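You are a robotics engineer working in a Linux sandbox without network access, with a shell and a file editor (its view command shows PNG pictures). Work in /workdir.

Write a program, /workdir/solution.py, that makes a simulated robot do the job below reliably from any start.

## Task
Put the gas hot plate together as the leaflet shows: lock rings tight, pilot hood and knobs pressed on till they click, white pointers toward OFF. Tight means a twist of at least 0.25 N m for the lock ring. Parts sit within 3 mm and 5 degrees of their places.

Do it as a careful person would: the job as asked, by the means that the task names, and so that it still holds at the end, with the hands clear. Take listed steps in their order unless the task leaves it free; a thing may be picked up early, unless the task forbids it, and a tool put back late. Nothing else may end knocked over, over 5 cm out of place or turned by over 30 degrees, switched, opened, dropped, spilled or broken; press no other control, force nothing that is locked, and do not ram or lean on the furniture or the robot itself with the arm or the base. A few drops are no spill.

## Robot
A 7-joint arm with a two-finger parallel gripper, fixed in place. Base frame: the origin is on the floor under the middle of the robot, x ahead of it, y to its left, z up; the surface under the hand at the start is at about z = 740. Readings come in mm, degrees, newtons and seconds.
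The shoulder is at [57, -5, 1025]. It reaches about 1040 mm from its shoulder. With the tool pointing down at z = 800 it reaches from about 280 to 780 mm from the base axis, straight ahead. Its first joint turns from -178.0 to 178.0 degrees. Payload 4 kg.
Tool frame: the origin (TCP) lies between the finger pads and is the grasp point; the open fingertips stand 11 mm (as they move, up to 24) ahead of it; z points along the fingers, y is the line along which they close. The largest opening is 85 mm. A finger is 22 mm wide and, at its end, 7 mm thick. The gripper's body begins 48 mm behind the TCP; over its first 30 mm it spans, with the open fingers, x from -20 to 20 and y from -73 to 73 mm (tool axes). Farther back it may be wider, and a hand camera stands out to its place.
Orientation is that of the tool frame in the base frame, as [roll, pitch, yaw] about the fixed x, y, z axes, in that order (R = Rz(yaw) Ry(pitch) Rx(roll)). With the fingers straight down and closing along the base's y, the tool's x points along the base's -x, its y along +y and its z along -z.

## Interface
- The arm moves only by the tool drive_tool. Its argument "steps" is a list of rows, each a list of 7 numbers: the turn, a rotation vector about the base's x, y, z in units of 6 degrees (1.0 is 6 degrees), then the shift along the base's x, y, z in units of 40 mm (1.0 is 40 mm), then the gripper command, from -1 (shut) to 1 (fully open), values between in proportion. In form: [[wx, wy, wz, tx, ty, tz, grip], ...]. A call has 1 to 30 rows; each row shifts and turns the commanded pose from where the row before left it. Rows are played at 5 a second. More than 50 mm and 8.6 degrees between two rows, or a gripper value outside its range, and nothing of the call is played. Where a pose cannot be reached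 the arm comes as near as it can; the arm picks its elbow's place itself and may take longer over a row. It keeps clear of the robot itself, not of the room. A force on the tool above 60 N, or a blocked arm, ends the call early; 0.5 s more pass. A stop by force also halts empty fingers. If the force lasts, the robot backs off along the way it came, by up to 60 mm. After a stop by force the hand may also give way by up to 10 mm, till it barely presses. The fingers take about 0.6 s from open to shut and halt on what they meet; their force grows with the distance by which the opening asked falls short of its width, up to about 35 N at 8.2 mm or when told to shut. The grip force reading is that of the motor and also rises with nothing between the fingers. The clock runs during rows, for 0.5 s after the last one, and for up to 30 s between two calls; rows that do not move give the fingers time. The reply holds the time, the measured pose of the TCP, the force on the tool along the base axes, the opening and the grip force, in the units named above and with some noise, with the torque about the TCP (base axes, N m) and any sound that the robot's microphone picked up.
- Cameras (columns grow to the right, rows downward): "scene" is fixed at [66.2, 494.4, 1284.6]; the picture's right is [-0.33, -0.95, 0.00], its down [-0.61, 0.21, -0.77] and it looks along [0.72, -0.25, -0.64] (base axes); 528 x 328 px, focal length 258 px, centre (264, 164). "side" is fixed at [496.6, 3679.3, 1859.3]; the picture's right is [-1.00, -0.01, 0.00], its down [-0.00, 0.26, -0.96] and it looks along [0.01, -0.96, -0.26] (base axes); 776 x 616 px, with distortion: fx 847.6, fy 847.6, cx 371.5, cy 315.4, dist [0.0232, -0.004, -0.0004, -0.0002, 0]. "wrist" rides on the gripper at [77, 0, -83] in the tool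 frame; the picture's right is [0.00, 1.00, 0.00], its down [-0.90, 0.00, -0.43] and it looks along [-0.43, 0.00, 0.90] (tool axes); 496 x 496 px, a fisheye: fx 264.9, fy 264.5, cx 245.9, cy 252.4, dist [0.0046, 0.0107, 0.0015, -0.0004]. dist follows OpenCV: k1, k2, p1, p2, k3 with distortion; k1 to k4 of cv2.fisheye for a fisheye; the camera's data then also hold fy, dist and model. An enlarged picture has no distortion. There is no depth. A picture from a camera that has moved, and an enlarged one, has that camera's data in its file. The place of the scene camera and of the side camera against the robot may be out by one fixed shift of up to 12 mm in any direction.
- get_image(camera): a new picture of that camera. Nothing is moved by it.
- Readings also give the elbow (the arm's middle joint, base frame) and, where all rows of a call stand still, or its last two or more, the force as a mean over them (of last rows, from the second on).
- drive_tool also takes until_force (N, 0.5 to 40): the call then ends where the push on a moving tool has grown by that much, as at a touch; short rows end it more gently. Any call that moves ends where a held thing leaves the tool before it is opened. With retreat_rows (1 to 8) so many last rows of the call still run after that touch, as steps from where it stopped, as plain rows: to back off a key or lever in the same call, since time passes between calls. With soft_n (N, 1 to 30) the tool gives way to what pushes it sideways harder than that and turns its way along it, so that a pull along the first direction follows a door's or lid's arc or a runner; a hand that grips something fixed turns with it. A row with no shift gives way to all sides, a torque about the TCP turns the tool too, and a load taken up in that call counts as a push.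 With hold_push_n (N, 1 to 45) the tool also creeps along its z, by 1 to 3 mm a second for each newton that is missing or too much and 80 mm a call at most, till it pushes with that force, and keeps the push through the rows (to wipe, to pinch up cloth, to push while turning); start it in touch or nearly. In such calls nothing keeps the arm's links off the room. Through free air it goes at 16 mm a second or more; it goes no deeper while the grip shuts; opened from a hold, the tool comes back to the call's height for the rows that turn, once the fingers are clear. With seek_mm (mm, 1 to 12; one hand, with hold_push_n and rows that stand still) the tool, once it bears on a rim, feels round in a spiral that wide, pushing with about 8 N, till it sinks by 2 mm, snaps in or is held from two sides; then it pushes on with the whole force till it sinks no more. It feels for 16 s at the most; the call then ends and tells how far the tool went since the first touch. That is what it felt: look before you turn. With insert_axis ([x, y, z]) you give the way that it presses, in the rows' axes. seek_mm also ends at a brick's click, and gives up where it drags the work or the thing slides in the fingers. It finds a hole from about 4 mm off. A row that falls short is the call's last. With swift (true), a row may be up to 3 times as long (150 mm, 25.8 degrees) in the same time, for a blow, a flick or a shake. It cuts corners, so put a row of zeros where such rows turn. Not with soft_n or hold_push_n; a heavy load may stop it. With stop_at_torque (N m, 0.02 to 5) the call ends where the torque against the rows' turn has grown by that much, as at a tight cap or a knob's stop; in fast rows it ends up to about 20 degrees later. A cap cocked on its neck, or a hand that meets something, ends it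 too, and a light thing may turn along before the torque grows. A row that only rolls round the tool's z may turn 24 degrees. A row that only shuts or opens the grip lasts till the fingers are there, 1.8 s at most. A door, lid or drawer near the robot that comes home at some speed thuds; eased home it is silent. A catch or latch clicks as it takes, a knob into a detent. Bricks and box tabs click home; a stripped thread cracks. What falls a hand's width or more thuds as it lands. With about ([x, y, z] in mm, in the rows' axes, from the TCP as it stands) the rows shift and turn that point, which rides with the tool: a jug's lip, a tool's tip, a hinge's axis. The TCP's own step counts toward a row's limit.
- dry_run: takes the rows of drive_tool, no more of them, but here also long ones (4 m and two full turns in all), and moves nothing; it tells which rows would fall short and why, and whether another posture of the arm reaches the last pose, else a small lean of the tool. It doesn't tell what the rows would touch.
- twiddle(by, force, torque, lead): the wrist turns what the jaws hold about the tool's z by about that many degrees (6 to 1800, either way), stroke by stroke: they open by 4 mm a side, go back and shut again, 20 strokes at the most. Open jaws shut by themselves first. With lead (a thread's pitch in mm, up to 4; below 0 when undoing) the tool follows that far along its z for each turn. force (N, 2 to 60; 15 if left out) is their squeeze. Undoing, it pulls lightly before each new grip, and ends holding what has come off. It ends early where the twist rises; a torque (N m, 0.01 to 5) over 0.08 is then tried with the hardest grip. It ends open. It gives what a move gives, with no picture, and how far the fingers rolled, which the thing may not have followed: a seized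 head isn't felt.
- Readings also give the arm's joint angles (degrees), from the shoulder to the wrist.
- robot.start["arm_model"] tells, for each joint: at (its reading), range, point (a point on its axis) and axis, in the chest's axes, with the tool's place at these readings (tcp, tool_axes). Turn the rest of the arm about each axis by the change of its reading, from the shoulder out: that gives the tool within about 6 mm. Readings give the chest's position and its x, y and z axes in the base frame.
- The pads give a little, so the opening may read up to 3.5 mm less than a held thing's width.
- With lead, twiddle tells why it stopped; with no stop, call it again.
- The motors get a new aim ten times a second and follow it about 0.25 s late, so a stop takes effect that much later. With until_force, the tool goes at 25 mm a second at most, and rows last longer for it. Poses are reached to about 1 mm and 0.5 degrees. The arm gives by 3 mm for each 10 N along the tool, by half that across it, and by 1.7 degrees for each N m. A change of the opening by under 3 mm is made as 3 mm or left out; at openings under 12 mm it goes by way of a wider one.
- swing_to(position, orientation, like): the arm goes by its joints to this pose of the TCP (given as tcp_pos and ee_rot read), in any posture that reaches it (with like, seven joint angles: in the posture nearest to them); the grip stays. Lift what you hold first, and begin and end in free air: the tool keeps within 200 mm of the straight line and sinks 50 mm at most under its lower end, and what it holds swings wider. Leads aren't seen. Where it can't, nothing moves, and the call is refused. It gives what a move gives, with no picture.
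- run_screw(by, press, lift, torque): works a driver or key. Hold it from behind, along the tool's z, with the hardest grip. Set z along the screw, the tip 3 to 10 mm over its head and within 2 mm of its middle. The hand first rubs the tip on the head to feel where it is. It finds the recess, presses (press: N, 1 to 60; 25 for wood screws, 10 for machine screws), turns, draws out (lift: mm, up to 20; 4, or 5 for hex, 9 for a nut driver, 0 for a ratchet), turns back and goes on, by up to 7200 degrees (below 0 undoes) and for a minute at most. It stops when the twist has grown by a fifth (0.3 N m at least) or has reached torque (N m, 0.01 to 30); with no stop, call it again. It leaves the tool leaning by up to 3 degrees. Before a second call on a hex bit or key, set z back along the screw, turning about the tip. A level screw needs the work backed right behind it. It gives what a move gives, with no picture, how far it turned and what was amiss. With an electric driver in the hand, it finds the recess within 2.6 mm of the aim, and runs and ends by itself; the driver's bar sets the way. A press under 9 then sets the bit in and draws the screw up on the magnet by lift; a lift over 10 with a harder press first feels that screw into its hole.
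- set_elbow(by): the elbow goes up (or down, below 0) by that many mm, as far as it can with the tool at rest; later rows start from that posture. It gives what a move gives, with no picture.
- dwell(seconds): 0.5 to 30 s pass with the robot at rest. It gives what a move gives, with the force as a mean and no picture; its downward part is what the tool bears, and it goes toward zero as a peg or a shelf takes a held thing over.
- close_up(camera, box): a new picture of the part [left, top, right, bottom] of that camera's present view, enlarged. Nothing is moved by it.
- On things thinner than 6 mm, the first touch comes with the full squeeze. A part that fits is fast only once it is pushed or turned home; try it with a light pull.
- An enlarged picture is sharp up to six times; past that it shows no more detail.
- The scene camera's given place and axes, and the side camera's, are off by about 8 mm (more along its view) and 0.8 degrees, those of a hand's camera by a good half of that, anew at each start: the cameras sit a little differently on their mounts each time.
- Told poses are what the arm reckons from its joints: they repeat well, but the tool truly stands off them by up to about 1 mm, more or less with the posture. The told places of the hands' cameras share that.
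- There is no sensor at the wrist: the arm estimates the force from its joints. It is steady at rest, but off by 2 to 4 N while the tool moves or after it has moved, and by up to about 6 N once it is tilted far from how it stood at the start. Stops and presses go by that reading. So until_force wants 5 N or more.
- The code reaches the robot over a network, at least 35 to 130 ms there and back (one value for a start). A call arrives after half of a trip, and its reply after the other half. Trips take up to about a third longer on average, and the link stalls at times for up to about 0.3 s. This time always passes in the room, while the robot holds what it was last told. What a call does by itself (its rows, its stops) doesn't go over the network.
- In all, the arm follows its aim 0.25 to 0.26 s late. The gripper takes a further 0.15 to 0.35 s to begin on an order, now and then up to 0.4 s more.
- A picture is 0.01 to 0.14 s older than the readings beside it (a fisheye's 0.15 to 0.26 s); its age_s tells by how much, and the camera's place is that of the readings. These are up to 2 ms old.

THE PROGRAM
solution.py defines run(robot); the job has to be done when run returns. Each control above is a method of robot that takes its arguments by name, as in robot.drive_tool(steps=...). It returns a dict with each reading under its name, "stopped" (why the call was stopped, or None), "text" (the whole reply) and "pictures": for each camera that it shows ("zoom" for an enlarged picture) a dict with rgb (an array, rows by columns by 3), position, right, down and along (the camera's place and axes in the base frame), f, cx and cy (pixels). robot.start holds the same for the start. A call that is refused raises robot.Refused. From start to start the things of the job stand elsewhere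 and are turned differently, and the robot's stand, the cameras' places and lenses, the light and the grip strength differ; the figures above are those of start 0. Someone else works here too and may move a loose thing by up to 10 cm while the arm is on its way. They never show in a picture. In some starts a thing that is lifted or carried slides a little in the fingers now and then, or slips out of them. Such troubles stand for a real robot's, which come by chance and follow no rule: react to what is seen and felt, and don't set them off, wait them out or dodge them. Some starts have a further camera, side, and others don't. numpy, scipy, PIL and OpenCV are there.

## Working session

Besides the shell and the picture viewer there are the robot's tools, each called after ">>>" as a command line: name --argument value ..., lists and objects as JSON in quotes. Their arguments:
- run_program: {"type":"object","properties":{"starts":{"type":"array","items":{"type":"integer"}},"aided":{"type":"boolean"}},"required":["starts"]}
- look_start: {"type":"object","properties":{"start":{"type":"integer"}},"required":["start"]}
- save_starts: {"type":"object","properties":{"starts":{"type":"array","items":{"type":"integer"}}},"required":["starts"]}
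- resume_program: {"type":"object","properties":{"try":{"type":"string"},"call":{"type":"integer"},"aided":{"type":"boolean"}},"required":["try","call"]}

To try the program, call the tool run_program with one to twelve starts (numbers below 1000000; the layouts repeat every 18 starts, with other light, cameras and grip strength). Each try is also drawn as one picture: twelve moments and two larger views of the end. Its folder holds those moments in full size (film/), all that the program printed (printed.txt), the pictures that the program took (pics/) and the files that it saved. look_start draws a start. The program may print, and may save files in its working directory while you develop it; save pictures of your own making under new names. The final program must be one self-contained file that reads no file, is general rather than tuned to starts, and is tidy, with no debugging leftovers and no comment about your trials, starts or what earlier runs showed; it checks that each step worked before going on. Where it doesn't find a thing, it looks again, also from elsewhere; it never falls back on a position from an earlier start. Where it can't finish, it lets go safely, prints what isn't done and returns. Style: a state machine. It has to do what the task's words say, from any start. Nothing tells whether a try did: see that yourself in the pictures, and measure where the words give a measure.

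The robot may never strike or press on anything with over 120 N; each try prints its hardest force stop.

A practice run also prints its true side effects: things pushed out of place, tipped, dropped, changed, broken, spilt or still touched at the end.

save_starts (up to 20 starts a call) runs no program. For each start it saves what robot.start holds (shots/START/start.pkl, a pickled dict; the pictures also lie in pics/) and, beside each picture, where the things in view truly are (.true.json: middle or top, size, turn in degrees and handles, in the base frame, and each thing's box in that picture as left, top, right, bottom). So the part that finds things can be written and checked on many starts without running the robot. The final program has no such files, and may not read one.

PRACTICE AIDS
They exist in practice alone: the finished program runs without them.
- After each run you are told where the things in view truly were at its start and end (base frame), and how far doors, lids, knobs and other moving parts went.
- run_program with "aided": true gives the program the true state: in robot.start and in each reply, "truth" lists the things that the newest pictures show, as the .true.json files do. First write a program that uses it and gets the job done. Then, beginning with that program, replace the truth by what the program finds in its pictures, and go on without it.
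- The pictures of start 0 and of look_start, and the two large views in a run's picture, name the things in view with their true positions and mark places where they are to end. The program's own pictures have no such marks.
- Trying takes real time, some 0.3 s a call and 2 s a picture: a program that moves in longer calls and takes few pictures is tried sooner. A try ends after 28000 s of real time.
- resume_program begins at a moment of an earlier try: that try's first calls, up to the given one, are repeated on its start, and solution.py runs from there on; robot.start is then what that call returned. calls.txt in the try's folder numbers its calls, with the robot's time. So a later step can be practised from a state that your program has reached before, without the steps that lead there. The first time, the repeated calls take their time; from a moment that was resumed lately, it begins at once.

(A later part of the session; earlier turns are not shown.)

```bash
cd /workdir; cat src/g_plan.py
```

```text
# ---------------------------------------------------------------- what stands where

FAR = 30.0                    # gaps wider than this are all alike


class Scene:
    """The plate, the parts fitted to it and the loose ones."""

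    def __init__(self, plate, palette, robot):
        self.plate, self.palette = plate, palette
        self.table = plate.p[2] - PLATE_HEIGHT
        self.body = Thing(PLATE, plate)
        middle = plate @ Pose([0, -19, -PLATE_HEIGHT], rot_z(0 if plate.local(robot)[1] < 0 else 180))
        self.leaflet = Thing(LEAFLET_ROOM, middle @ Pose([0, 165, 0], rot_x(-22)))
        self.fitted = [Thing(step.socket, plate @ Pose(step.place)) for step in leaflet_steps()
                       if step.kind in (HOOD, BOWL, KNOB)]
        self.loose = []
        self.mistaken = []        # sightings that proved false from close by
        self.spots = []           # places where there is known to be table
        self.views = []

    def gap(self, points):
        """The least distance from the points to the table or a thing."""
        least = min(FAR, points[:, 2].min() - self.table)
        for thing in (self.body, self.leaflet, *self.fitted, *self.loose):
            near = points[np.linalg.norm(points - thing.middle, axis=1) < thing.kind.extent + FAR]
            if len(near):
                least = min(least, clearance(thing.kind.solids, thing.pose.local(near)).min() - thing.doubt)
        return least

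    def of_kind(self, kind):
        return [thing for thing in self.loose if thing.kind is kind]

    def has_fitted(self, thing):
        return any(other.kind is thing.kind and length(other.middle - thing.middle) < 5 for other in self.fitted)

    def plate_distance(self, point):
        """How far the point is from the plate as seen from above; below 0 over it."""
        x, y, _ = self.plate.local(point)
        return max(abs(x) - 180, y - 86, -140 - y)

    def levels(self, thing):
        """The heights of the surfaces on which a thing may have come to rest."""
        distance, reach = self.plate_distance(thing.middle), thing.kind.extent + thing.doubt
        levels = [level for level, near in ((self.table, distance > -reach - 10), (self.plate.p[2], distance < reach))
                  if near]
        for other in self.fitted:
            top = other.skin[:, 2].max()
            if (flat_distance(other.middle, thing.middle) < other.kind.radius + reach
                    and all(abs(top - level) > 15 for level in levels)):
                levels.append(top)
        return levels

    def suspect(self, view, pixel, kind, score):
        """A part that shows at a pixel; near the plate's edge it is in doubt on which level it lies."""
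        places = [view.on_plane(pixel, level + kind.middle[2]) for level in (self.plate.p[2], self.table)]
        distance = self.plate_distance(places[0])
        if abs(distance) < kind.radius / 2 + 5:
            return Thing(kind, Pose(np.mean(places, axis=0) - kind.middle), score, 35)
        return Thing(kind, Pose(places[int(distance > 0)] - kind.middle), score, 12)

    def beneath(self, point, kind):
        """A part that may have fallen straight down from a point."""
        level = self.table if self.plate_distance(point) > 0 else self.plate.p[2]
        return Thing(kind, Pose([*point[:2], level]), 0.1, 20)

    def hazard(self, point):
        """How bad it would be for a part to fall here."""
        outline = np.vstack([self.body.skin[::50], *self.spots])[:, :2].astype(np.float32)
        beyond = -cv2.pointPolygonTest(cv2.convexHull(outline), point[:2].tolist(), True)
        return 8 * ramp(beyond, -10, 30) + sum(thing.kind.top / 20 for thing in self.loose
                                               if flat_distance(thing.middle, point) < thing.kind.extent + 20)

    def blocker(self, part):
        """The nearest of the loose things that stand close by a part and were not yet made out, or None."""
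        def room(thing):
            return flat_distance(thing.middle, part.middle) - thing.kind.radius - part.kind.radius

        return min((thing for thing in self.loose if thing.doubt and room(thing) < 45), key=room, default=None)

    def plausible(self, thing):
        x, y, _ = self.leaflet.pose.local(thing.middle)
        return (self.plate_distance(thing.middle) > 5 and (abs(x) > 240 or y < -10)
                and not any(other.kind is thing.kind and overlap(thing, other) for other in self.mistaken))

    def gone(self, view, thing):
        """Whether the view shows bare table where the thing was."""
        points = thing.middle + disc(thing.kind.radius)
        return (view.sees(points).all() and view.pixel_size(thing.middle) < 2
                and self.palette.share("table", view.colours(points)).mean() > 0.92)

    def bare(self, points):
        """For each of the points, how surely some picture has shown bare table there."""
        return np.max([view.sees(points) * self.palette.share("table", view.colours(points))
                       for view in self.views], axis=0)

    def update(self, view, kinds):
        """Takes in what a picture shows of the loose parts of these kinds."""
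        view = view.behind([self.body, *self.fitted])
        self.views.append(view.behind([self.body]))
        seen = [thing for thing in find_parts(view, kinds, self.palette, self.table) if self.plausible(thing)]
        known = [thing for thing in self.loose if thing.kind in kinds and not self.gone(view, thing)]
        self.loose = distinct(seen + known, lambda thing: thing.score + 0.15 * (thing in seen))
        self.spots += [thing.middle for thing in self.loose if thing in seen and thing.score > 0.8
                       and all(flat_distance(thing.middle, spot) > 40 for spot in self.spots)]

    def enter(self, part):
        """Takes in a part that was made out from close by, in place of the sightings that it gave rise to."""
        self.loose = [thing for thing in self.loose if thing.kind.colour != part.kind.colour
                      or thing.kind.radius > 1.5 * part.kind.radius
                      or flat_distance(thing.middle, part.middle) > part.kind.radius] + [part]


# ---------------------------------------------------------------- planning grasps and ways

SPARE = 16.0                  # by how much the jaws open wider than a part
FLOOR = 40.0                  # ways stay this high over the table, above any small part that was moved
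PITCHES = sorted(range(-180, 180, 5), key=abs)
PAD_SPOTS = np.array([[x, 0, z] for x in range(-10, 11) for z in np.arange(-22, 4, 0.5)])


def grasp(thing, grip, turn, pitch):
    """The tool pose whose pads cover most of a grip's patch, and the share that they cover."""
    frame, axes = thing.pose @ grip.frame @ Pose(R=rot_z(turn)), tool_axes(0, pitch)
    centre = np.array([np.mean(grip.xs), grip.y, np.mean(grip.zs)])
    patch = (grid(np.unique(np.linspace(*grip.xs, 5)), [grip.y], 0)[:, None]
             + np.outer(np.linspace(*grip.zs, 8), UP)).reshape(-1, 3)
    on_pad = PAD_SPOTS[:, None] + (patch - centre) @ axes
    cover = ramp(np.minimum(11 - np.abs(on_pad[..., 0]), -on_pad[..., 2]), -1, 2).mean(1)
    corners = centre + (np.array([[-11, 0, 0], [11, 0, 0]]) - PAD_SPOTS[:, None]) @ axes.T
    cover *= np.all(((corners[..., 2] > grip.zs[0] - 0.3) | (abs(pitch) > 90))
                    & ((frame @ corners)[..., 2] > thing.skin[:, 2].min() + 1.5), axis=1)
    best = np.argmax(cover - 0.003 * np.abs(PAD_SPOTS[:, 0]))
    return frame @ Pose(centre - axes @ (PAD_SPOTS[best] + tip_reach(grip.width) * UP), axes), cover[best]


class Purpose(Enum):
    FIT = auto()
    SET_ASIDE = auto()
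    TOW = auto()
    GIVE_BACK = auto()


@dataclass
class Plan:
    """How to hold a part (`hold` is its pose in the tool frame), whence to come at it and where to put it."""
    cost: float
    grip: Grip
    hold: Pose
    approach: np.ndarray
    targets: list
    target: Pose              # the easiest of the targets
    purpose: Purpose = Purpose.FIT


class Planner:
    """Chooses tool poses that the arm reaches with ease and that keep the hand clear."""

    def __init__(self, scene, reach):
        self.scene, self.reach = scene, reach
        self.failed = []

    def strain(self, tool):
        lean = angle_between(-UP, tool.R[:, 2])
        if lean > 66 or not (self.reach.allows(tool, 3) and self.reach.allows(tool.shifted(22 * UP))):
            return np.inf
        *_, sideways, _, roll = self.reach.polar(tool)
        span = length(self.reach.wrist(tool))
        stretch = ramp(self.reach.longest - span, 36, 3) + ramp(span, 310, 250)
        repeats = sum(length(tool.p - pose.p) < 25 and length(tool.turn_to(pose)) < 18 for pose in self.failed)
        return (lean / 20) ** 2 + (sideways / 30) ** 2 + (roll / 110) ** 4 + 8 * stretch ** 2 + 3 * repeats

    def crowding(self, tool, opening):
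        fingers, body = (tool @ points for points in hand_points(round(opening)))
        body_gap = self.scene.gap(body)
        finger_gap = self.scene.gap(fingers + UP) if body_gap > 2 else 0
        if finger_gap < 1.1:
            return np.inf
        return 4 * ramp(body_gap, 18, 5) ** 2 + 12 * ramp(body_gap, 5, 2) + 4 * ramp(finger_gap, 2.5, 1.1)

    def easiest(self, tools, opening, bound=np.inf):
        """The cost and the index of the best of the poses; the index is None if none is below the bound."""
        strains, best = [self.strain(tool) for tool in tools], None
        for index in np.argsort(strains):
            if strains[index] >= bound:
                break
            cost = strains[index] + self.crowding(tools[index], opening)
            if cost < bound:
                bound, best = cost, index
        return bound, best

    def approach(self, part, tool, opening):
        """A direction from which the open hand gets to a grasp without meeting anything, or None."""
        fingers, body = hand_points(round(opening))
        for way in UP, -tool.R[:, 2]:
            points = np.vstack([tool.shifted(back * way) @ np.vstack([fingers, body]) for back in (0, 12, 26, 45)])
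            if clearance(part.kind.solids, part.pose.local(points)).min() > 0 and self.scene.gap(points + UP) > 1:
                return way
        return None

    def putting(self, hold, opening, targets, bound=np.inf):
        """The cost of the easiest of the targets for a part that is held so, and that target or None."""
        targets = [target for target in targets if abs(target.R[2] @ hold.R[1]) < 0.3]
        cost, best = self.easiest([target @ hold.inverse() for target in targets], opening, bound)
        return cost, None if best is None else targets[best]

    def carry(self, part, grips, targets):
        """The best way to take a part and to put it at one of the targets, or None."""
        best, bound = None, np.inf
        for pitch, grip in product(PITCHES, grips):
            opening = grip.width + SPARE
            turns = [turn for turn in grip.turns
                     if (axes := part.pose.R @ grip.frame.R @ tool_axes(turn, pitch))[2, 2] < -0.4
                     and abs(axes[2, 1]) < 0.25 and (angle_between(-UP, axes[:, 2]) / 20) ** 2 < bound]
            tools, covers = zip(*(grasp(part, grip, turn, pitch) for turn in turns)) if turns else ((), [0])
            if min(covers) < 0.3:
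                continue
            cost = 4 * (1 - min(covers)) + 2 * (not grip.steady)
            taking, pick = self.easiest(tools, opening, bound - cost)
            if pick is None:
                continue
            hold = tools[pick].inverse() @ part.pose
            putting, target = self.putting(hold, opening, targets, bound - cost - taking)
            if target and (approach := self.approach(part, tools[pick], opening)) is not None:
                bound = cost + taking + putting
                best = Plan(bound, grip, hold, approach, targets, target)
        return best

    def fitting(self, part, step):
        seats = [self.scene.plate @ Pose(step.place + step.seat * UP, rot_z(turn)) for turn in step.turns]
        return self.carry(part, [grip for grip in part.kind.grips if grip.steady], seats)

    def free_spots(self, part):
        """Places on the table that are roomy, handy, not far from the part, and were seen to be bare."""
        kind, scene = part.kind, self.scene

        def effort(spot):
            return (abs(flat_distance(spot, self.reach.shoulder) - 540) / 50 + flat_distance(spot, part.middle) / 100
                    - min(12, scene.gap(disc(kind.extent + 35) + spot + 12 * UP)))

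        def clutter(spot):
            points = disc(kind.extent + 25) + spot
            own = np.linalg.norm((points - part.middle)[:, :2], axis=1) < kind.extent + 5
            return ramp(np.maximum(scene.bare(points), own).mean(), 0.98, 0.88)

        spots = [(a + b) / 2 * [1, 1, 0] + scene.table * UP for a, b in combinations_with_replacement(scene.spots, 2)]
        spots = sorted((spot for spot in spots if scene.gap(disc(1.2 * kind.radius) + spot + 12 * UP) > 8), key=effort)
        return sorted(spots[:20], key=lambda spot: effort(spot) + 20 * clutter(spot))[:8]

    def detour(self, part, step):
        """A way to put the part down where it can be fitted from, or else more upright, or else with more room."""
        kind = part.kind
        tilts = [kind.tilts[0], *(tilt for tilt in (45, 65, 75, 90) if tilt < part.pose.tilt - 15), part.pose.tilt]
        for tilt, spot in product(tilts, self.free_spots(part)):
            middle = spot - UP * ((kind.skin - kind.middle) @ rot_y(tilt)[2]).min()
            poses = [Pose(middle, rot_z(yaw) @ rot_y(tilt)) @ Pose(-kind.middle) for yaw in range(0, 360, 30)]
            if tilt == kind.tilts[0] and kind.symmetry:
                plans = [self.fitting(Thing(kind, pose), step) for pose in poses]
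                least = min((plan.cost for plan in plans if plan), default=0)
                poses = [pose for pose, plan in zip(poses, plans) if plan and plan.cost < least + 3]
            targets = [pose @ Pose(R=rot_z(roll)) for pose in poses for roll in (ALL_ROUND if tilt else [0])]
            plan = self.carry(part, kind.grips, targets)
            if plan:
                return replace(plan, purpose=Purpose.SET_ASIDE)
        return None

    def free_place(self, part, hold, opening):
        """Where a held part can be put down as it hangs, or None."""
        axes = [rot_z(yaw) @ part.pose.R for yaw in ALL_ROUND]
        height = part.middle[2] - part.skin[:, 2].min()
        for spot in self.free_spots(part):
            poses = [Pose(spot + height * UP, R) @ Pose(-part.kind.middle) for R in axes]
            _, target = self.putting(hold, opening, poses)
            if target:
                return target
        return None

    def towing(self, part):
        """A way to draw a grate that stands far out nearer by one of its legs, or None."""
        if part.kind is not GRATE or part.pose.tilt > 3 or flat_distance(part.middle, self.reach.shoulder) < 830:
            return None
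        for far, turn in product((140, 100, 60), (0, -20, 20, -40, 40)):
            target = part.pose.shifted(-far * rot_z(self.reach.azimuth(part.middle) + turn)[:, 0])
            way = [part.pose.toward(target, share) for share in np.linspace(0.2, 1, 9)]
            if all(self.scene.gap(pose @ part.kind.skin + 9 * UP) > 7 for pose in way):
                plan = self.carry(part, LEG_GRIPS, [target])
                if plan and all(self.crowding(pose @ plan.hold.inverse(), plan.grip.width) < np.inf for pose in way):
                    return replace(plan, purpose=Purpose.TOW)
        return None

    def plan(self, part, step, due):
        """How to fit the part if it is due, or else how to move it; None if it cannot be taken."""
        self.scene.loose.remove(part)
        plan = self.fitting(part, step) if due else None
        if plan is None or plan.cost > 12:
            plan = self.towing(part) or plan or self.detour(part, step)
        self.scene.loose.append(part)
        return plan

    def lifted(self, stations, points, margin):
        """Poses at the stations, raised as far as it takes to keep the points clear; None if that cannot be."""
        def pose(station, height):
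            return self.reach.drawn_in(self.reach.from_polar([*station[:2], height, *station[3:]]), margin)

        def clear(station, height):
            placed = pose(station, height) @ points
            return placed[:, 2].min() > self.scene.table + FLOOR and self.scene.gap(placed) > 16

        heights = np.arange(min(stations[0, 2], stations[-1, 2]), self.scene.table + 450, 10)
        least = np.array([next((height for height in heights if clear(station, height)), np.inf)
                          for station in stations])
        if np.isinf(least).any():
            return None
        least[[0, -1]] = np.maximum(least[[0, -1]], stations[[0, -1], 2])
        places = np.array([pose(station, station[2]).p[:2] for station in stations])
        along = np.cumsum([0, *np.linalg.norm(np.diff(places, axis=0), axis=1)])
        heights = (least - np.maximum(np.abs(along - along[:, None]) - 20, 0)).max(1)
        if all(map(clear, stations, heights)):
            return list(map(pose, stations, heights))
        return None

    def crossing(self, start, goal, opening, load):
        """Poses from above the start to above the goal; a load goes low and, if it can, over bare table."""
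        points = np.vstack([*hand_points(round(opening)), load])
        line, ways = np.linspace(start, self.reach.polar(goal), 21), []
        for inward in (0, 60, 130):
            stations = line - np.outer(np.sin(np.linspace(0, np.pi, len(line))), [0, inward, 0, 0, 0, 0])
            way = self.lifted(stations, points, 22 if len(load) else 12)
            if way and not len(load):
                return way
            if way and all(map(self.reach.allows, way)):
                ways.append(way)
        if not ways:
            raise Trouble("no clear way was found")
        return min(ways, key=lambda way: sum(length(b.p - a.p) * (1 + self.scene.hazard(a @ load.mean(0)))
                                             for a, b in zip(way, way[1:])))
```

```bash
cd /workdir; cat src/b_parts.py; cat dev/core.py; cat dev/tcal.py; cat dev/dbg.py; cat dev/build.sh
```

```text
# ---------------------------------------------------------------- the hand's shape

def tip_reach(opening):
    """How far the fingertips stand ahead of the TCP."""
    return float(np.interp(opening, [0, 10, 25, 40, 55, 70, 85], [23.8, 24.3, 23.8, 22.3, 19.8, 16.0, 10.8]))


def mirrored(blocks):
    return [Box((-wide, wide), side * np.array(ys), zs) for wide, ys, zs in blocks for side in (-1, 1)]


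@lru_cache(maxsize=None)
def gripper_solids(opening):
    """The fingers, and the links with the palm, in the tool frame."""
    tip, half = tip_reach(opening), opening / 2
    fingers = mirrored([(11, (half, half + 7), (tip - 38, tip)), (9, (half + 7, half + 13.5), (tip - 38, tip - 7))])
    elbow = 61.5 + opening / 12
    links = mirrored([(19, (max(half - 2, 0), half + 22), (tip - 44, tip - 35)),
                      (19, (max(half - 2, 0), half + 32), (tip - 57, tip - 44)),
                      (19, (min(half, 12), max(half + 32, (half + 32 + elbow) / 2)), (tip - 70, tip - 57)),
                      (19, (min(half, 12), max(half + 32, elbow)), (-95, tip - 70))])
    return fingers, links + [Box((-20, 20), (-38, 38), (-90, -48))]


def hand_hides(points, eye, opening, grow=2.0):
    """Which points the gripper hides from the eye; all in the tool frame."""
    fingers, links = gripper_solids(round(opening))
    return crossed(fingers + links, points, eye, grow)


@lru_cache(maxsize=None)
def hand_points(opening):
    """Points on the fingers, and on the hand's body with its camera and the wrist."""
    fingers, links = gripper_solids(opening)
    body = [Tube(40, -180, -85), Tube(48, -360, -180), Box((-58, -38), (-19, 19), (-135, -88)),
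            Box((62, 98), (-16, 16), (-122, -78)), Box((30, 84), (-48, 48), (-176, -130))]
    return (np.vstack([solid.skin(6) for solid in fingers]),
            np.vstack([solid.skin(12) for solid in links] + [solid.skin(18) for solid in body]))


# ---------------------------------------------------------------- the kit

ALL_ROUND = tuple(range(0, 360, 15))
LEGS = list(product((-69, 69), repeat=2))


@dataclass(frozen=True)
class Grip:
    """A patch of a part for the pads, which close along y of `frame` once that is turned by one of `turns`."""
    width: float
    zs: tuple
    xs: tuple = (0.0, 0.0)
    y: float = 0.0
    turns: tuple = ALL_ROUND
    steady: bool = True       # whether the part can be fitted from this grip
    frame: Pose = Pose()


@dataclass(eq=False)
class Kind:
    """A sort of part. Its frame has z up the assembled part and the origin at its lowest point."""
    name: str
    solids: list
    spacing: float = 1.5      # between the edge points that are looked for
    colour: str = "grey"
    level: float = 0.0        # height of the section by which it is known from above
    grips: tuple = ()
    symmetry: float = 0.0     # the turn that maps it on itself; 0 for any
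    marks: tuple = ()
    tilts: tuple = tuple(range(0, 181, 15))   # at which it may come to lie; at the first it is laid out
    glossy: bool = False      # whether much of it may show light though it is dark

    def __post_init__(self):
        self.skin = np.vstack([solid.skin(8) for solid in self.solids])
        self.top = float(self.skin[:, 2].max())
        self.middle = UP * self.top / 2
        self.radius = float(np.abs(self.skin[:, :2]).max())
        self.extent = float(np.linalg.norm(self.skin - self.middle, axis=1).max())
        self.large = self.radius > 50

    def with_inner_edges(self):
        return replace(self, colour="grey")

    def turned_over(self, pose):
        return pose @ Pose(2 * self.level * UP, rot_x(180))


@dataclass(eq=False)
class Thing:
    """A part at a pose, with the score of its sighting and the doubt about its place."""
    kind: Kind
    pose: Pose
    score: float = 1.0
    doubt: float = 0.0

    @property
    def middle(self):
        return self.pose @ self.kind.middle

    @property
    def skin(self):
        return self.pose @ self.kind.skin


def blocked(things, points, eye):
    """Which of the points the things hide from the eye."""
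    hidden = np.zeros(len(points), bool)
    for thing in things:
        hidden |= crossed(thing.kind.solids, thing.pose.local(points), thing.pose.local(eye), -0.3)
    return hidden


def grate_solids():
    solids, whole = [], (-72.75, 72.75)
    for side in (-1, 1):
        bar, prong = (side * 65.25, side * 72.75), (side * 22.7, side * 72.75)
        solids += [Box(whole, bar, (48.1, 56.2)), Box(bar, whole, (48.1, 56.2)),
                   Box(prong, (-3.25, 3.25), (52.3, 62)), Box((-3.25, 3.25), prong, (52.3, 62))]
    return solids + [Tube(4.8, 0, 48.1, at=at) for at in LEGS]


def head_kind(name, radius, spigot):
    return Kind(name, [Tube(radius, 12, 24, bore=8.5), Tube(spigot, 0, 16)], level=15.9,
                grips=(Grip(2 * radius, (11.5, 24)),))


def cap_kind(name, radius):
    return Kind(name, [Tube(radius, 7.2, 14.4), Tube(8, 0, 7.2)], colour="dark", level=10.8,
                grips=(Grip(2 * radius, (7, 14.4)),))


HOOD = Kind("pilot hood", [Tube(9, 0, 19), Tube(4.4, -0.05, 0), Tube(6, 21.95, 22)], 0.7, "grey", 12,
            (Grip(18, (-1.5, 18)),
             Grip(22, (-7.5, 6), turns=(0, 180), steady=False, frame=Pose(11 * UP, rot_x(90) @ rot_y(90)))), 60,
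            tuple(Mark(Pose(R=rot_z(turn)) @ Pose([0, 9.3, 12.5], rot_x(90)), 2, 5) for turn in range(0, 360, 60)),
            (90, 0, 180))
BOWL = Kind("drip bowl", [Tube(60.9, 0, 17, bore=58.2), Tube(60.9, 0, 3, bore=17.6)], 2.5, "dark", 2.9,
            tuple(Grip(2.7, (5, 17), y=side * 59.5) for side in (-1, 1)), tilts=tuple(range(0, 91, 10)),
            glossy=True)
RING = Kind("lock ring", [Tube(24, 0, 12, bore=17.3)], 1.5, "brass", 6, (Grip(48, (2, 12)),),
            tilts=tuple(range(0, 91, 15)))
LARGE_HEAD, SMALL_HEAD = head_kind("large burner head", 28, 12), head_kind("small burner head", 21, 8.5)
CAPS = LARGE_CAP, SMALL_CAP = cap_kind("large burner cap", 29), cap_kind("small burner cap", 22)
GRATE = Kind("pan grate", grate_solids(), 2.5, "dark", 54,
             tuple(Grip(6.5, (52.5, 62), (side * 24, side * 44), turns=(0, 90, 180, 270)) for side in (-1, 1)), 90,
             tilts=(0, 10, 20, 30, 40))
LEG_GRIPS = [Grip(9.6, (12, 36), frame=Pose([*at, 0])) for at in LEGS]
KNOB = Kind("gas knob", [Tube(18, 0, 13.8, bore=17), Tube(18, 0, 13), Tube(3.2, -0.05, 0),
                         Box((-5.85, 5.85), (-16.05, 16.05), (13, 27))], 1.0, "red", 12.9,
            (*(Grip(11.5, (14.6, 26.7), (-10, 10), turns=(turn,)) for turn in (90, 270)),
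             Grip(36, (2, 13.6), steady=False),
             Grip(27, (-12, 12), (-5, 5), turns=(0, 180), steady=False, frame=Pose(13.5 * UP, rot_x(90)))), 360,
            (Mark(Pose([0, 9, 27.1]), 2.8, 14.4), Mark(Pose([0, 16.45, 19], rot_x(90)), 2.8, 12)),
            (0, 20, 90, 131, 180))

# What shows of a cap or a head only when it lies upside down, with the share of its edges that proves it.
UNDERSIDES = {**{cap: (Kind("peg", cap.solids[1:], 0.7), 0.15) for cap in CAPS},
              **{head: (Kind("spigot's end", [Tube(spigot, 1.2, 1.25), Tube(spigot - 1.2, 0, 0.05)], 0.7), 0.35)
                 for head, spigot in ((LARGE_HEAD, 12), (SMALL_HEAD, 8.5))}}

# The plate's frame: origin under the pilot pin on the top face, the knobs on the side of -y.
PLATE_HEIGHT = 70.0
BURNER_X = 92.0
STEM_Y = -112.0
HOLE_RADIUS = 5.5
HOLES = np.array([[side * BURNER_X + x, y, 0] for side in (-1, 1) for x, y in LEGS])
PLATE_TOP = Kind("top", [Box((-180, 180), (-140, 86), (-1, 0))], 4)
PLATE = Kind("hot plate", [Box((-180, 180), (-140, 86), (-PLATE_HEIGHT, 0)),
                           Box((-180, 180), (86, 102), (-PLATE_HEIGHT, -20))])
PIN = Kind("pilot pin", [Tube(9, 0, 4), Tube(3.9, 4, 17), Tube(2.85, 17, 18.3)], 0.7)
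LARGE_POST, SMALL_POST = (Kind("burner post", [Tube(17, 0, 22, bore=bore)]) for bore in (12.4, 9.1))
STEM = Kind("valve stem", [Tube(9.1, 0, 3), Tube(3.1, 3, 13), Tube(1.9, 13, 13.7)], 0.7)
LEAFLET_ROOM = Kind("room for the leaflet", [Box((-260, 260), (0, 160), (0, 300))])
SOCKETS = Kind("leg holes", [Tube(HOLE_RADIUS, -0.05, 0, at=at) for at in LEGS], 1.0, symmetry=90)


@dataclass(frozen=True)
class Step:
    """A part and where it goes: onto a socket at `place`, which it meets `entry` above its seat."""
    kind: Kind
    socket: Kind
    place: tuple
    seat: float               # above the socket's origin
    entry: float
    slack: float              # how far above its seat it may stop and yet have gone on
    clicks: bool = False
    turns: tuple = ALL_ROUND  # the ways round that the part may go on

    @property
    def needs_fastening(self):
        return self.clicks or self.kind is RING


def leaflet_steps():
    """The large burner is the left one as seen from the knobs."""
    burners = (-BURNER_X, LARGE_POST, LARGE_HEAD, LARGE_CAP), (BURNER_X, SMALL_POST, SMALL_HEAD, SMALL_CAP)
    return [Step(HOOD, PIN, (0, 0, 0), 4, 13, 7, clicks=True),
            *(Step(BOWL, post, (x, 0, 0), 0, 22, 5.5) for x, post, _, _ in burners),
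            *(Step(RING, post, (x, 0, 0), 3, 19, 13) for x, post, _, _ in burners),
            *(Step(head, post, (x, 0, 0), 10, 12, 4) for x, post, head, _ in burners),
            *(Step(cap, head, (x, 0, 10), 17, 7, 3) for x, _, head, cap in burners),
            *(Step(GRATE, SOCKETS, (x, 0, 0), -8, 8, 3, turns=(0, 90, 180, 270)) for x, *_ in burners),
            *(Step(KNOB, STEM, (x, STEM_Y, 0), 3.5, 10, 6, clicks=True, turns=(0,)) for x, *_ in burners)]


import glob,pickle
for _f in sorted(glob.glob('/workdir/src/[a-h]_*.py')): exec(compile(open(_f).read(),_f,'exec'))
np.set_printoptions(precision=2,suppress=True,linewidth=160)
from sheet import sheet
def draw(view,kind,pose,im=None,col=(0,255,0),r=0):
    im=np.clip(view.rgb,0,255).astype(np.uint8) if im is None else im
    p,t=visible_edges(view,kind,pose)
    for u in view.project(pose@p): cv2.circle(im,(int(round(u[0])),int(round(u[1]))),r,col,-1)
    return im

def load(run):
    L=[]
    import os
    d=run if os.path.isdir(run) else glob.glob(f'/workdir/runs/{run}*')[0]
    with open(d+'/log.pkl','rb') as f:
        while True:
            try: l=pickle.load(f)
            except EOFError: break
            L.append(l)
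    return L
def view_of(l):
    c=dict(l['cam']); c['rgb']=cv2.imdecode(c['jpg'],1)
    return View(c,Pose(l['p'],l['R']),l['w'],Pose(*l['mount']))
def show(run,idx,cols=4,size=400):
    L=load(run); ims=[]
    for i in idx:
        if i>=len(L): break
        im=cv2.imdecode(L[i]['cam']['jpg'],1).copy(); cv2.putText(im,f"{L[i]['i']} {L[i]['tag']}",(5,22),0,.7,(0,255,0),2); ims.append(im)
    sheet(ims,'/tmp/s.png',cols,size)
PARTS=list(dict.fromkeys(s.kind for s in leaflet_steps())); KN={k.name:k for k in PARTS}
KA={**KN,**{x.name:x for x in(PIN,STEM,LARGE_POST)}}
def scene_of(L,i):
    st=L[i]['st']; reach=Reach(pickle.load(open('/workdir/shots/0/start.pkl','rb')))
    pal=Palette.__new__(Palette); pal.__dict__.update(st['pal'])
    sc=Scene(Pose(*st['plate']),pal,reach.shoulder)
    sc.fitted=[Thing(KA[a],Pose(p,R)) for a,p,R,_ in st['fitted']]
    sc.loose=[Thing(KA[a],Pose(p,R),s,0 if s==1 else 3) for a,p,R,s in st['loose']]
    for l in L[:i+1]:
        for a,p,R,s in (l['st'] or {}).get('loose',[]):
            if s>.8 and s!=1 and all(flat_distance(p,q)>40 for q in sc.spots): sc.spots.append(p+KA[a].middle)
    sc.views=[view_of(l).behind([sc.body]) for l in L[:i+1] if l['st'] and l['cam'].get('model')=='fisheye']
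    return sc,reach
def desc(reach,tool): p=reach.polar(tool); return f'({p[3]:.0f},{p[4]:.0f},{p[5]:.0f})'
import sys,re; sys.path.insert(0,'/workdir/dev')
from core import *
L=load(sys.argv[1]); C=[l for l in L if l['tag'].startswith('calibrate')]; F=[l for l in L if l['tag'].startswith('find_plate')]
views=[view_of(l) for l in C]; rough=find_plate(view_of(F[-1]),810); print('rough',rough.p,rough.yaw)
m,p=calibrate(views,rough,NOMINAL_MOUNT,.05); print('free',p.p,p.yaw,m.p-NOMINAL_MOUNT.p,turn_vector(m.R@NOMINAL_MOUNT.R.T))
p.p[2]=L[len(C)+len(F)]['st']['plate'][0][2]
m,p=calibrate(views,p,NOMINAL_MOUNT,1); print('felt',p.p,p.yaw,m.p-NOMINAL_MOUNT.p,turn_vector(m.R@NOMINAL_MOUNT.R.T))
ims=[]
for v,l in zip(views,C):
    S=hole_sightings(v,p,5); r=np.array([v.project(p@h)-px for h,px in S]); print(np.round(v.tool.p),len(S),'mean',r.mean(0),'max',np.abs(r).max(),'rms',r.std(0),'age',l['cam'].get('age_s'))
    im=v.rgb.astype(np.uint8)
    for (h,px),e in zip(S,r): cv2.line(im,tuple(np.round(px).astype(int)),tuple(np.round(px+30*e).astype(int)),(0,255,0),1)
    ims.append(im)
sheet(ims,'/tmp/s.png',5,330)


# ---- development hooks
import pickle, time, traceback
_t0=time.time(); _out=open('out.txt','w'); _log=[]; _tag=['']; _truth={}; _job=[None]
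np.set_printoptions(precision=2,suppress=True,linewidth=200)
def log(*a): print(*a,file=_out,flush=True)
_SKIP=('clock','tcp_pos','ee_rot','ft_force','ft_torque','width','gripper_force','joint angles','elbow','chest position','chest axes',"joints allow a turn about the tool's z of",'mean force')
_call=Arm.call; _n=[0]; _calls=open('trace.txt','w')
def _dcall(self,control,**a):
    r=_call(self,control,**a); l=self.reply; _n[0]+=1
    opt={k:v for k,v in a.items() if k not in('steps','camera','position','orientation','like','seconds')}
    extra=[x.split('; the commanded')[0] for x in l['text'].split('\n') if x.split(':')[0] not in _SKIP and 'times; it has' not in x]
    self.line_=' '.join(str(v) for v in (f'#{_n[0]}',control,len(a.get('steps',[])) or '',opt or '',l.get('clock'),l.get('tcp_pos'),l.get('ee_rot'),'F',l.get('ft_force'),'T',l.get('ft_torque'),'w',l.get('width'),l.get('gripper_force'),*extra))
    print(self.line_,'q',l.get('joint angles'),file=_calls,flush=True)
    if control=='twiddle' or any('changed by as much' not in x for x in extra): log('     ',f'#{_n[0]}',control,l.get('tcp_pos'),'F',l.get('ft_force'),'w',l.get('width'),*extra)
    return r
Arm.call=_dcall
def _dpicture(self,control,name,**a):
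    l=getattr(self.robot,control)(camera='wrist',**a); _n[0]+=1
    print(f'#{_n[0]} {control} pic {len(_log)}',_tag[0],file=_calls,flush=True)
    c=dict(l['pictures'][name]); c['jpg']=cv2.imencode('.png',c.pop('rgb'))[1]; _truth['now']=l.get('truth'); j=_job[0]
    st=None
    if j is not None and j.scene is not None:
        T=lambda ts:[(t.kind.name,t.pose.p,t.pose.R,t.score) for t in ts]
        st=dict(plate=(j.scene.plate.p,j.scene.plate.R),loose=T(j.scene.loose),fitted=T(j.scene.fitted),part=T([j.part])[0] if j.part else None,doubt=j.part.doubt if j.part else 0,hold=(self.hold.p,self.hold.R) if self.hold is not None else None,left=len(j.steps),
                target=(j.plan.target.p,j.plan.target.R) if j.plan else None,pal=dict(j.scene.palette.__dict__))
    with open('log.pkl','ab') as f: pickle.dump(dict(n=_n[0],i=len(_log),tag=_tag[0],cam=c,p=self.tool.p,R=self.tool.R,w=self.opening,mount=(self.mount.p,self.mount.R),truth=l.get('truth'),st=st),f)
    _log.append(_n[0])
    return View(l['pictures'][name],self.tool,self.opening,self.mount)
Arm.picture=_dpicture
def P_(p): return f'{p.p} yaw {p.yaw:.1f} tilt {p.tilt:.1f}'
def _D(reach,tool): p=reach.polar(tool); return f'({p[3]:.0f},{p[4]:.0f},{p[5]:.0f})'
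def _wrap_state(name):
    f=getattr(Job,name)
    def g(self):
        if time.time()-_t0>3000 and name!='finish': log('TIMEOUT'); return State.FINISH
        _job[0]=self; _tag[0]=name+' '+(self.step.kind.name.split()[-1] if self.steps else '')
        if name!='choose': log(f'{name.upper()} {self.step.kind.name if self.steps else ""} #{_n[0]} t={self.arm.reply.get("clock")}')
        try: r=f(self)
        except Trouble as t: log('   TROUBLE',t,'|',self.arm.line_ if hasattr(self.arm,'line_') else ''); raise
        except Exception: log(traceback.format_exc()); raise
        if name=='calibrate': log('   plate',P_(self.scene.plate),'mount',self.arm.mount.p-NOMINAL_MOUNT.p,turn_vector(self.arm.mount.R@NOMINAL_MOUNT.R.T))
        if name=='survey': log('   loose',[(t.kind.name.split()[-1],round(t.score,2)) for t in self.scene.loose])
        if name=='seek': log('   suspects',[(np.round(t.middle),round(float(t.score),2)) for t in self.suspects],[(t['centre'],t['tilt']) for t in _truth.get('now') or [] if t['name']==self.part.kind.name])
        if r is State.PICK: p=self.plan; log('   plan',f'{p.purpose.name}{p.target.tilt:.0f}','axial'*int(p.approach[2]<.999),f'{p.cost:.1f} w{p.grip.width}',_D(self.reach,self.part.pose@p.hold.inverse()),_D(self.reach,p.target@p.hold.inverse()))
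        return r
    setattr(Job,name,g)
for _s in State:
    _wrap_state(_s.name.lower())
def _true(kind,pose):
    ts=[t for t in _truth.get('now') or [] if t['name']==kind.name]
    if not ts: return ''
    m=pose@kind.middle; t=min(ts,key=lambda t:np.linalg.norm(m-t['centre']))
    return f"err {np.round(m-t['centre'],1)} true yaw {t['yaw']} tilt {t['tilt']} foot {t['foot_top_z'][0]}"
_fit=fit_shape; _quiet=[0]
def _line(what,kind,f,guess): log(f'   pic {len(_log)-1} {what} s{f.support:.2f} d',np.round(f.pose@kind.middle-guess@kind.middle,1),'turn',np.round(guess.turn_to(f.pose),1),f'tilt {f.pose.tilt:.1f}',_true(kind,f.pose))
def fit_shape(views,kind,guess,*a,**k):
    f=_fit(views,kind,guess,*a,**k); _quiet.append(f); del _quiet[1:-1]
    if not _quiet[0] and kind is not PLATE_TOP: _line(kind.name.split()[-1],kind,f,guess)
    return f
def _hush(g,what):
    def h(view,thing,*a):
        _quiet[0]=1
        try: f=g(view,thing,*a)
        finally: _quiet[0]=0
        _line(what,thing.kind,f,thing.pose); return f
    return h
examine=_hush(examine,'examine'); _et=examine_tumbled
def examine_tumbled(views,kind,likely,*a):
    _quiet[0]=1
    try: f=_et(views,kind,likely,*a)
    finally: _quiet[0]=0
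    _line('TUMBLED',kind,f,likely[0]); return f
_rh=Job.refit_hold
def _drh(self,view):
    before=self.held().pose; _quiet[0]=1
    try: _rh(self,view)
    finally: _quiet[0]=0; _line('hold',self.part.kind,_quiet[-1],before)
Job.refit_hold=_drh
_feel=Arm.feel
def _dfeel(self,goal,*a):
    r=_feel(self,goal,*a); j=_job[0]
    if _tag[0][:4]!='pick' or r: log('   feel',r,'left',self.tool.p-goal.p,'F',self.reply['ft_force'],('above seat %.1f'%(j.held().pose.p[2]-j.plan.target.p[2])) if self.hold is not None else '')
    return r
Arm.feel=_dfeel
#!/bin/bash
cd /workdir; cat src/[a-z]_*.py > solution.py; for f in "$@"; do cat dev/$f >> solution.py; done; python3 -m py_compile solution.py
python3 dev/undef.py
```

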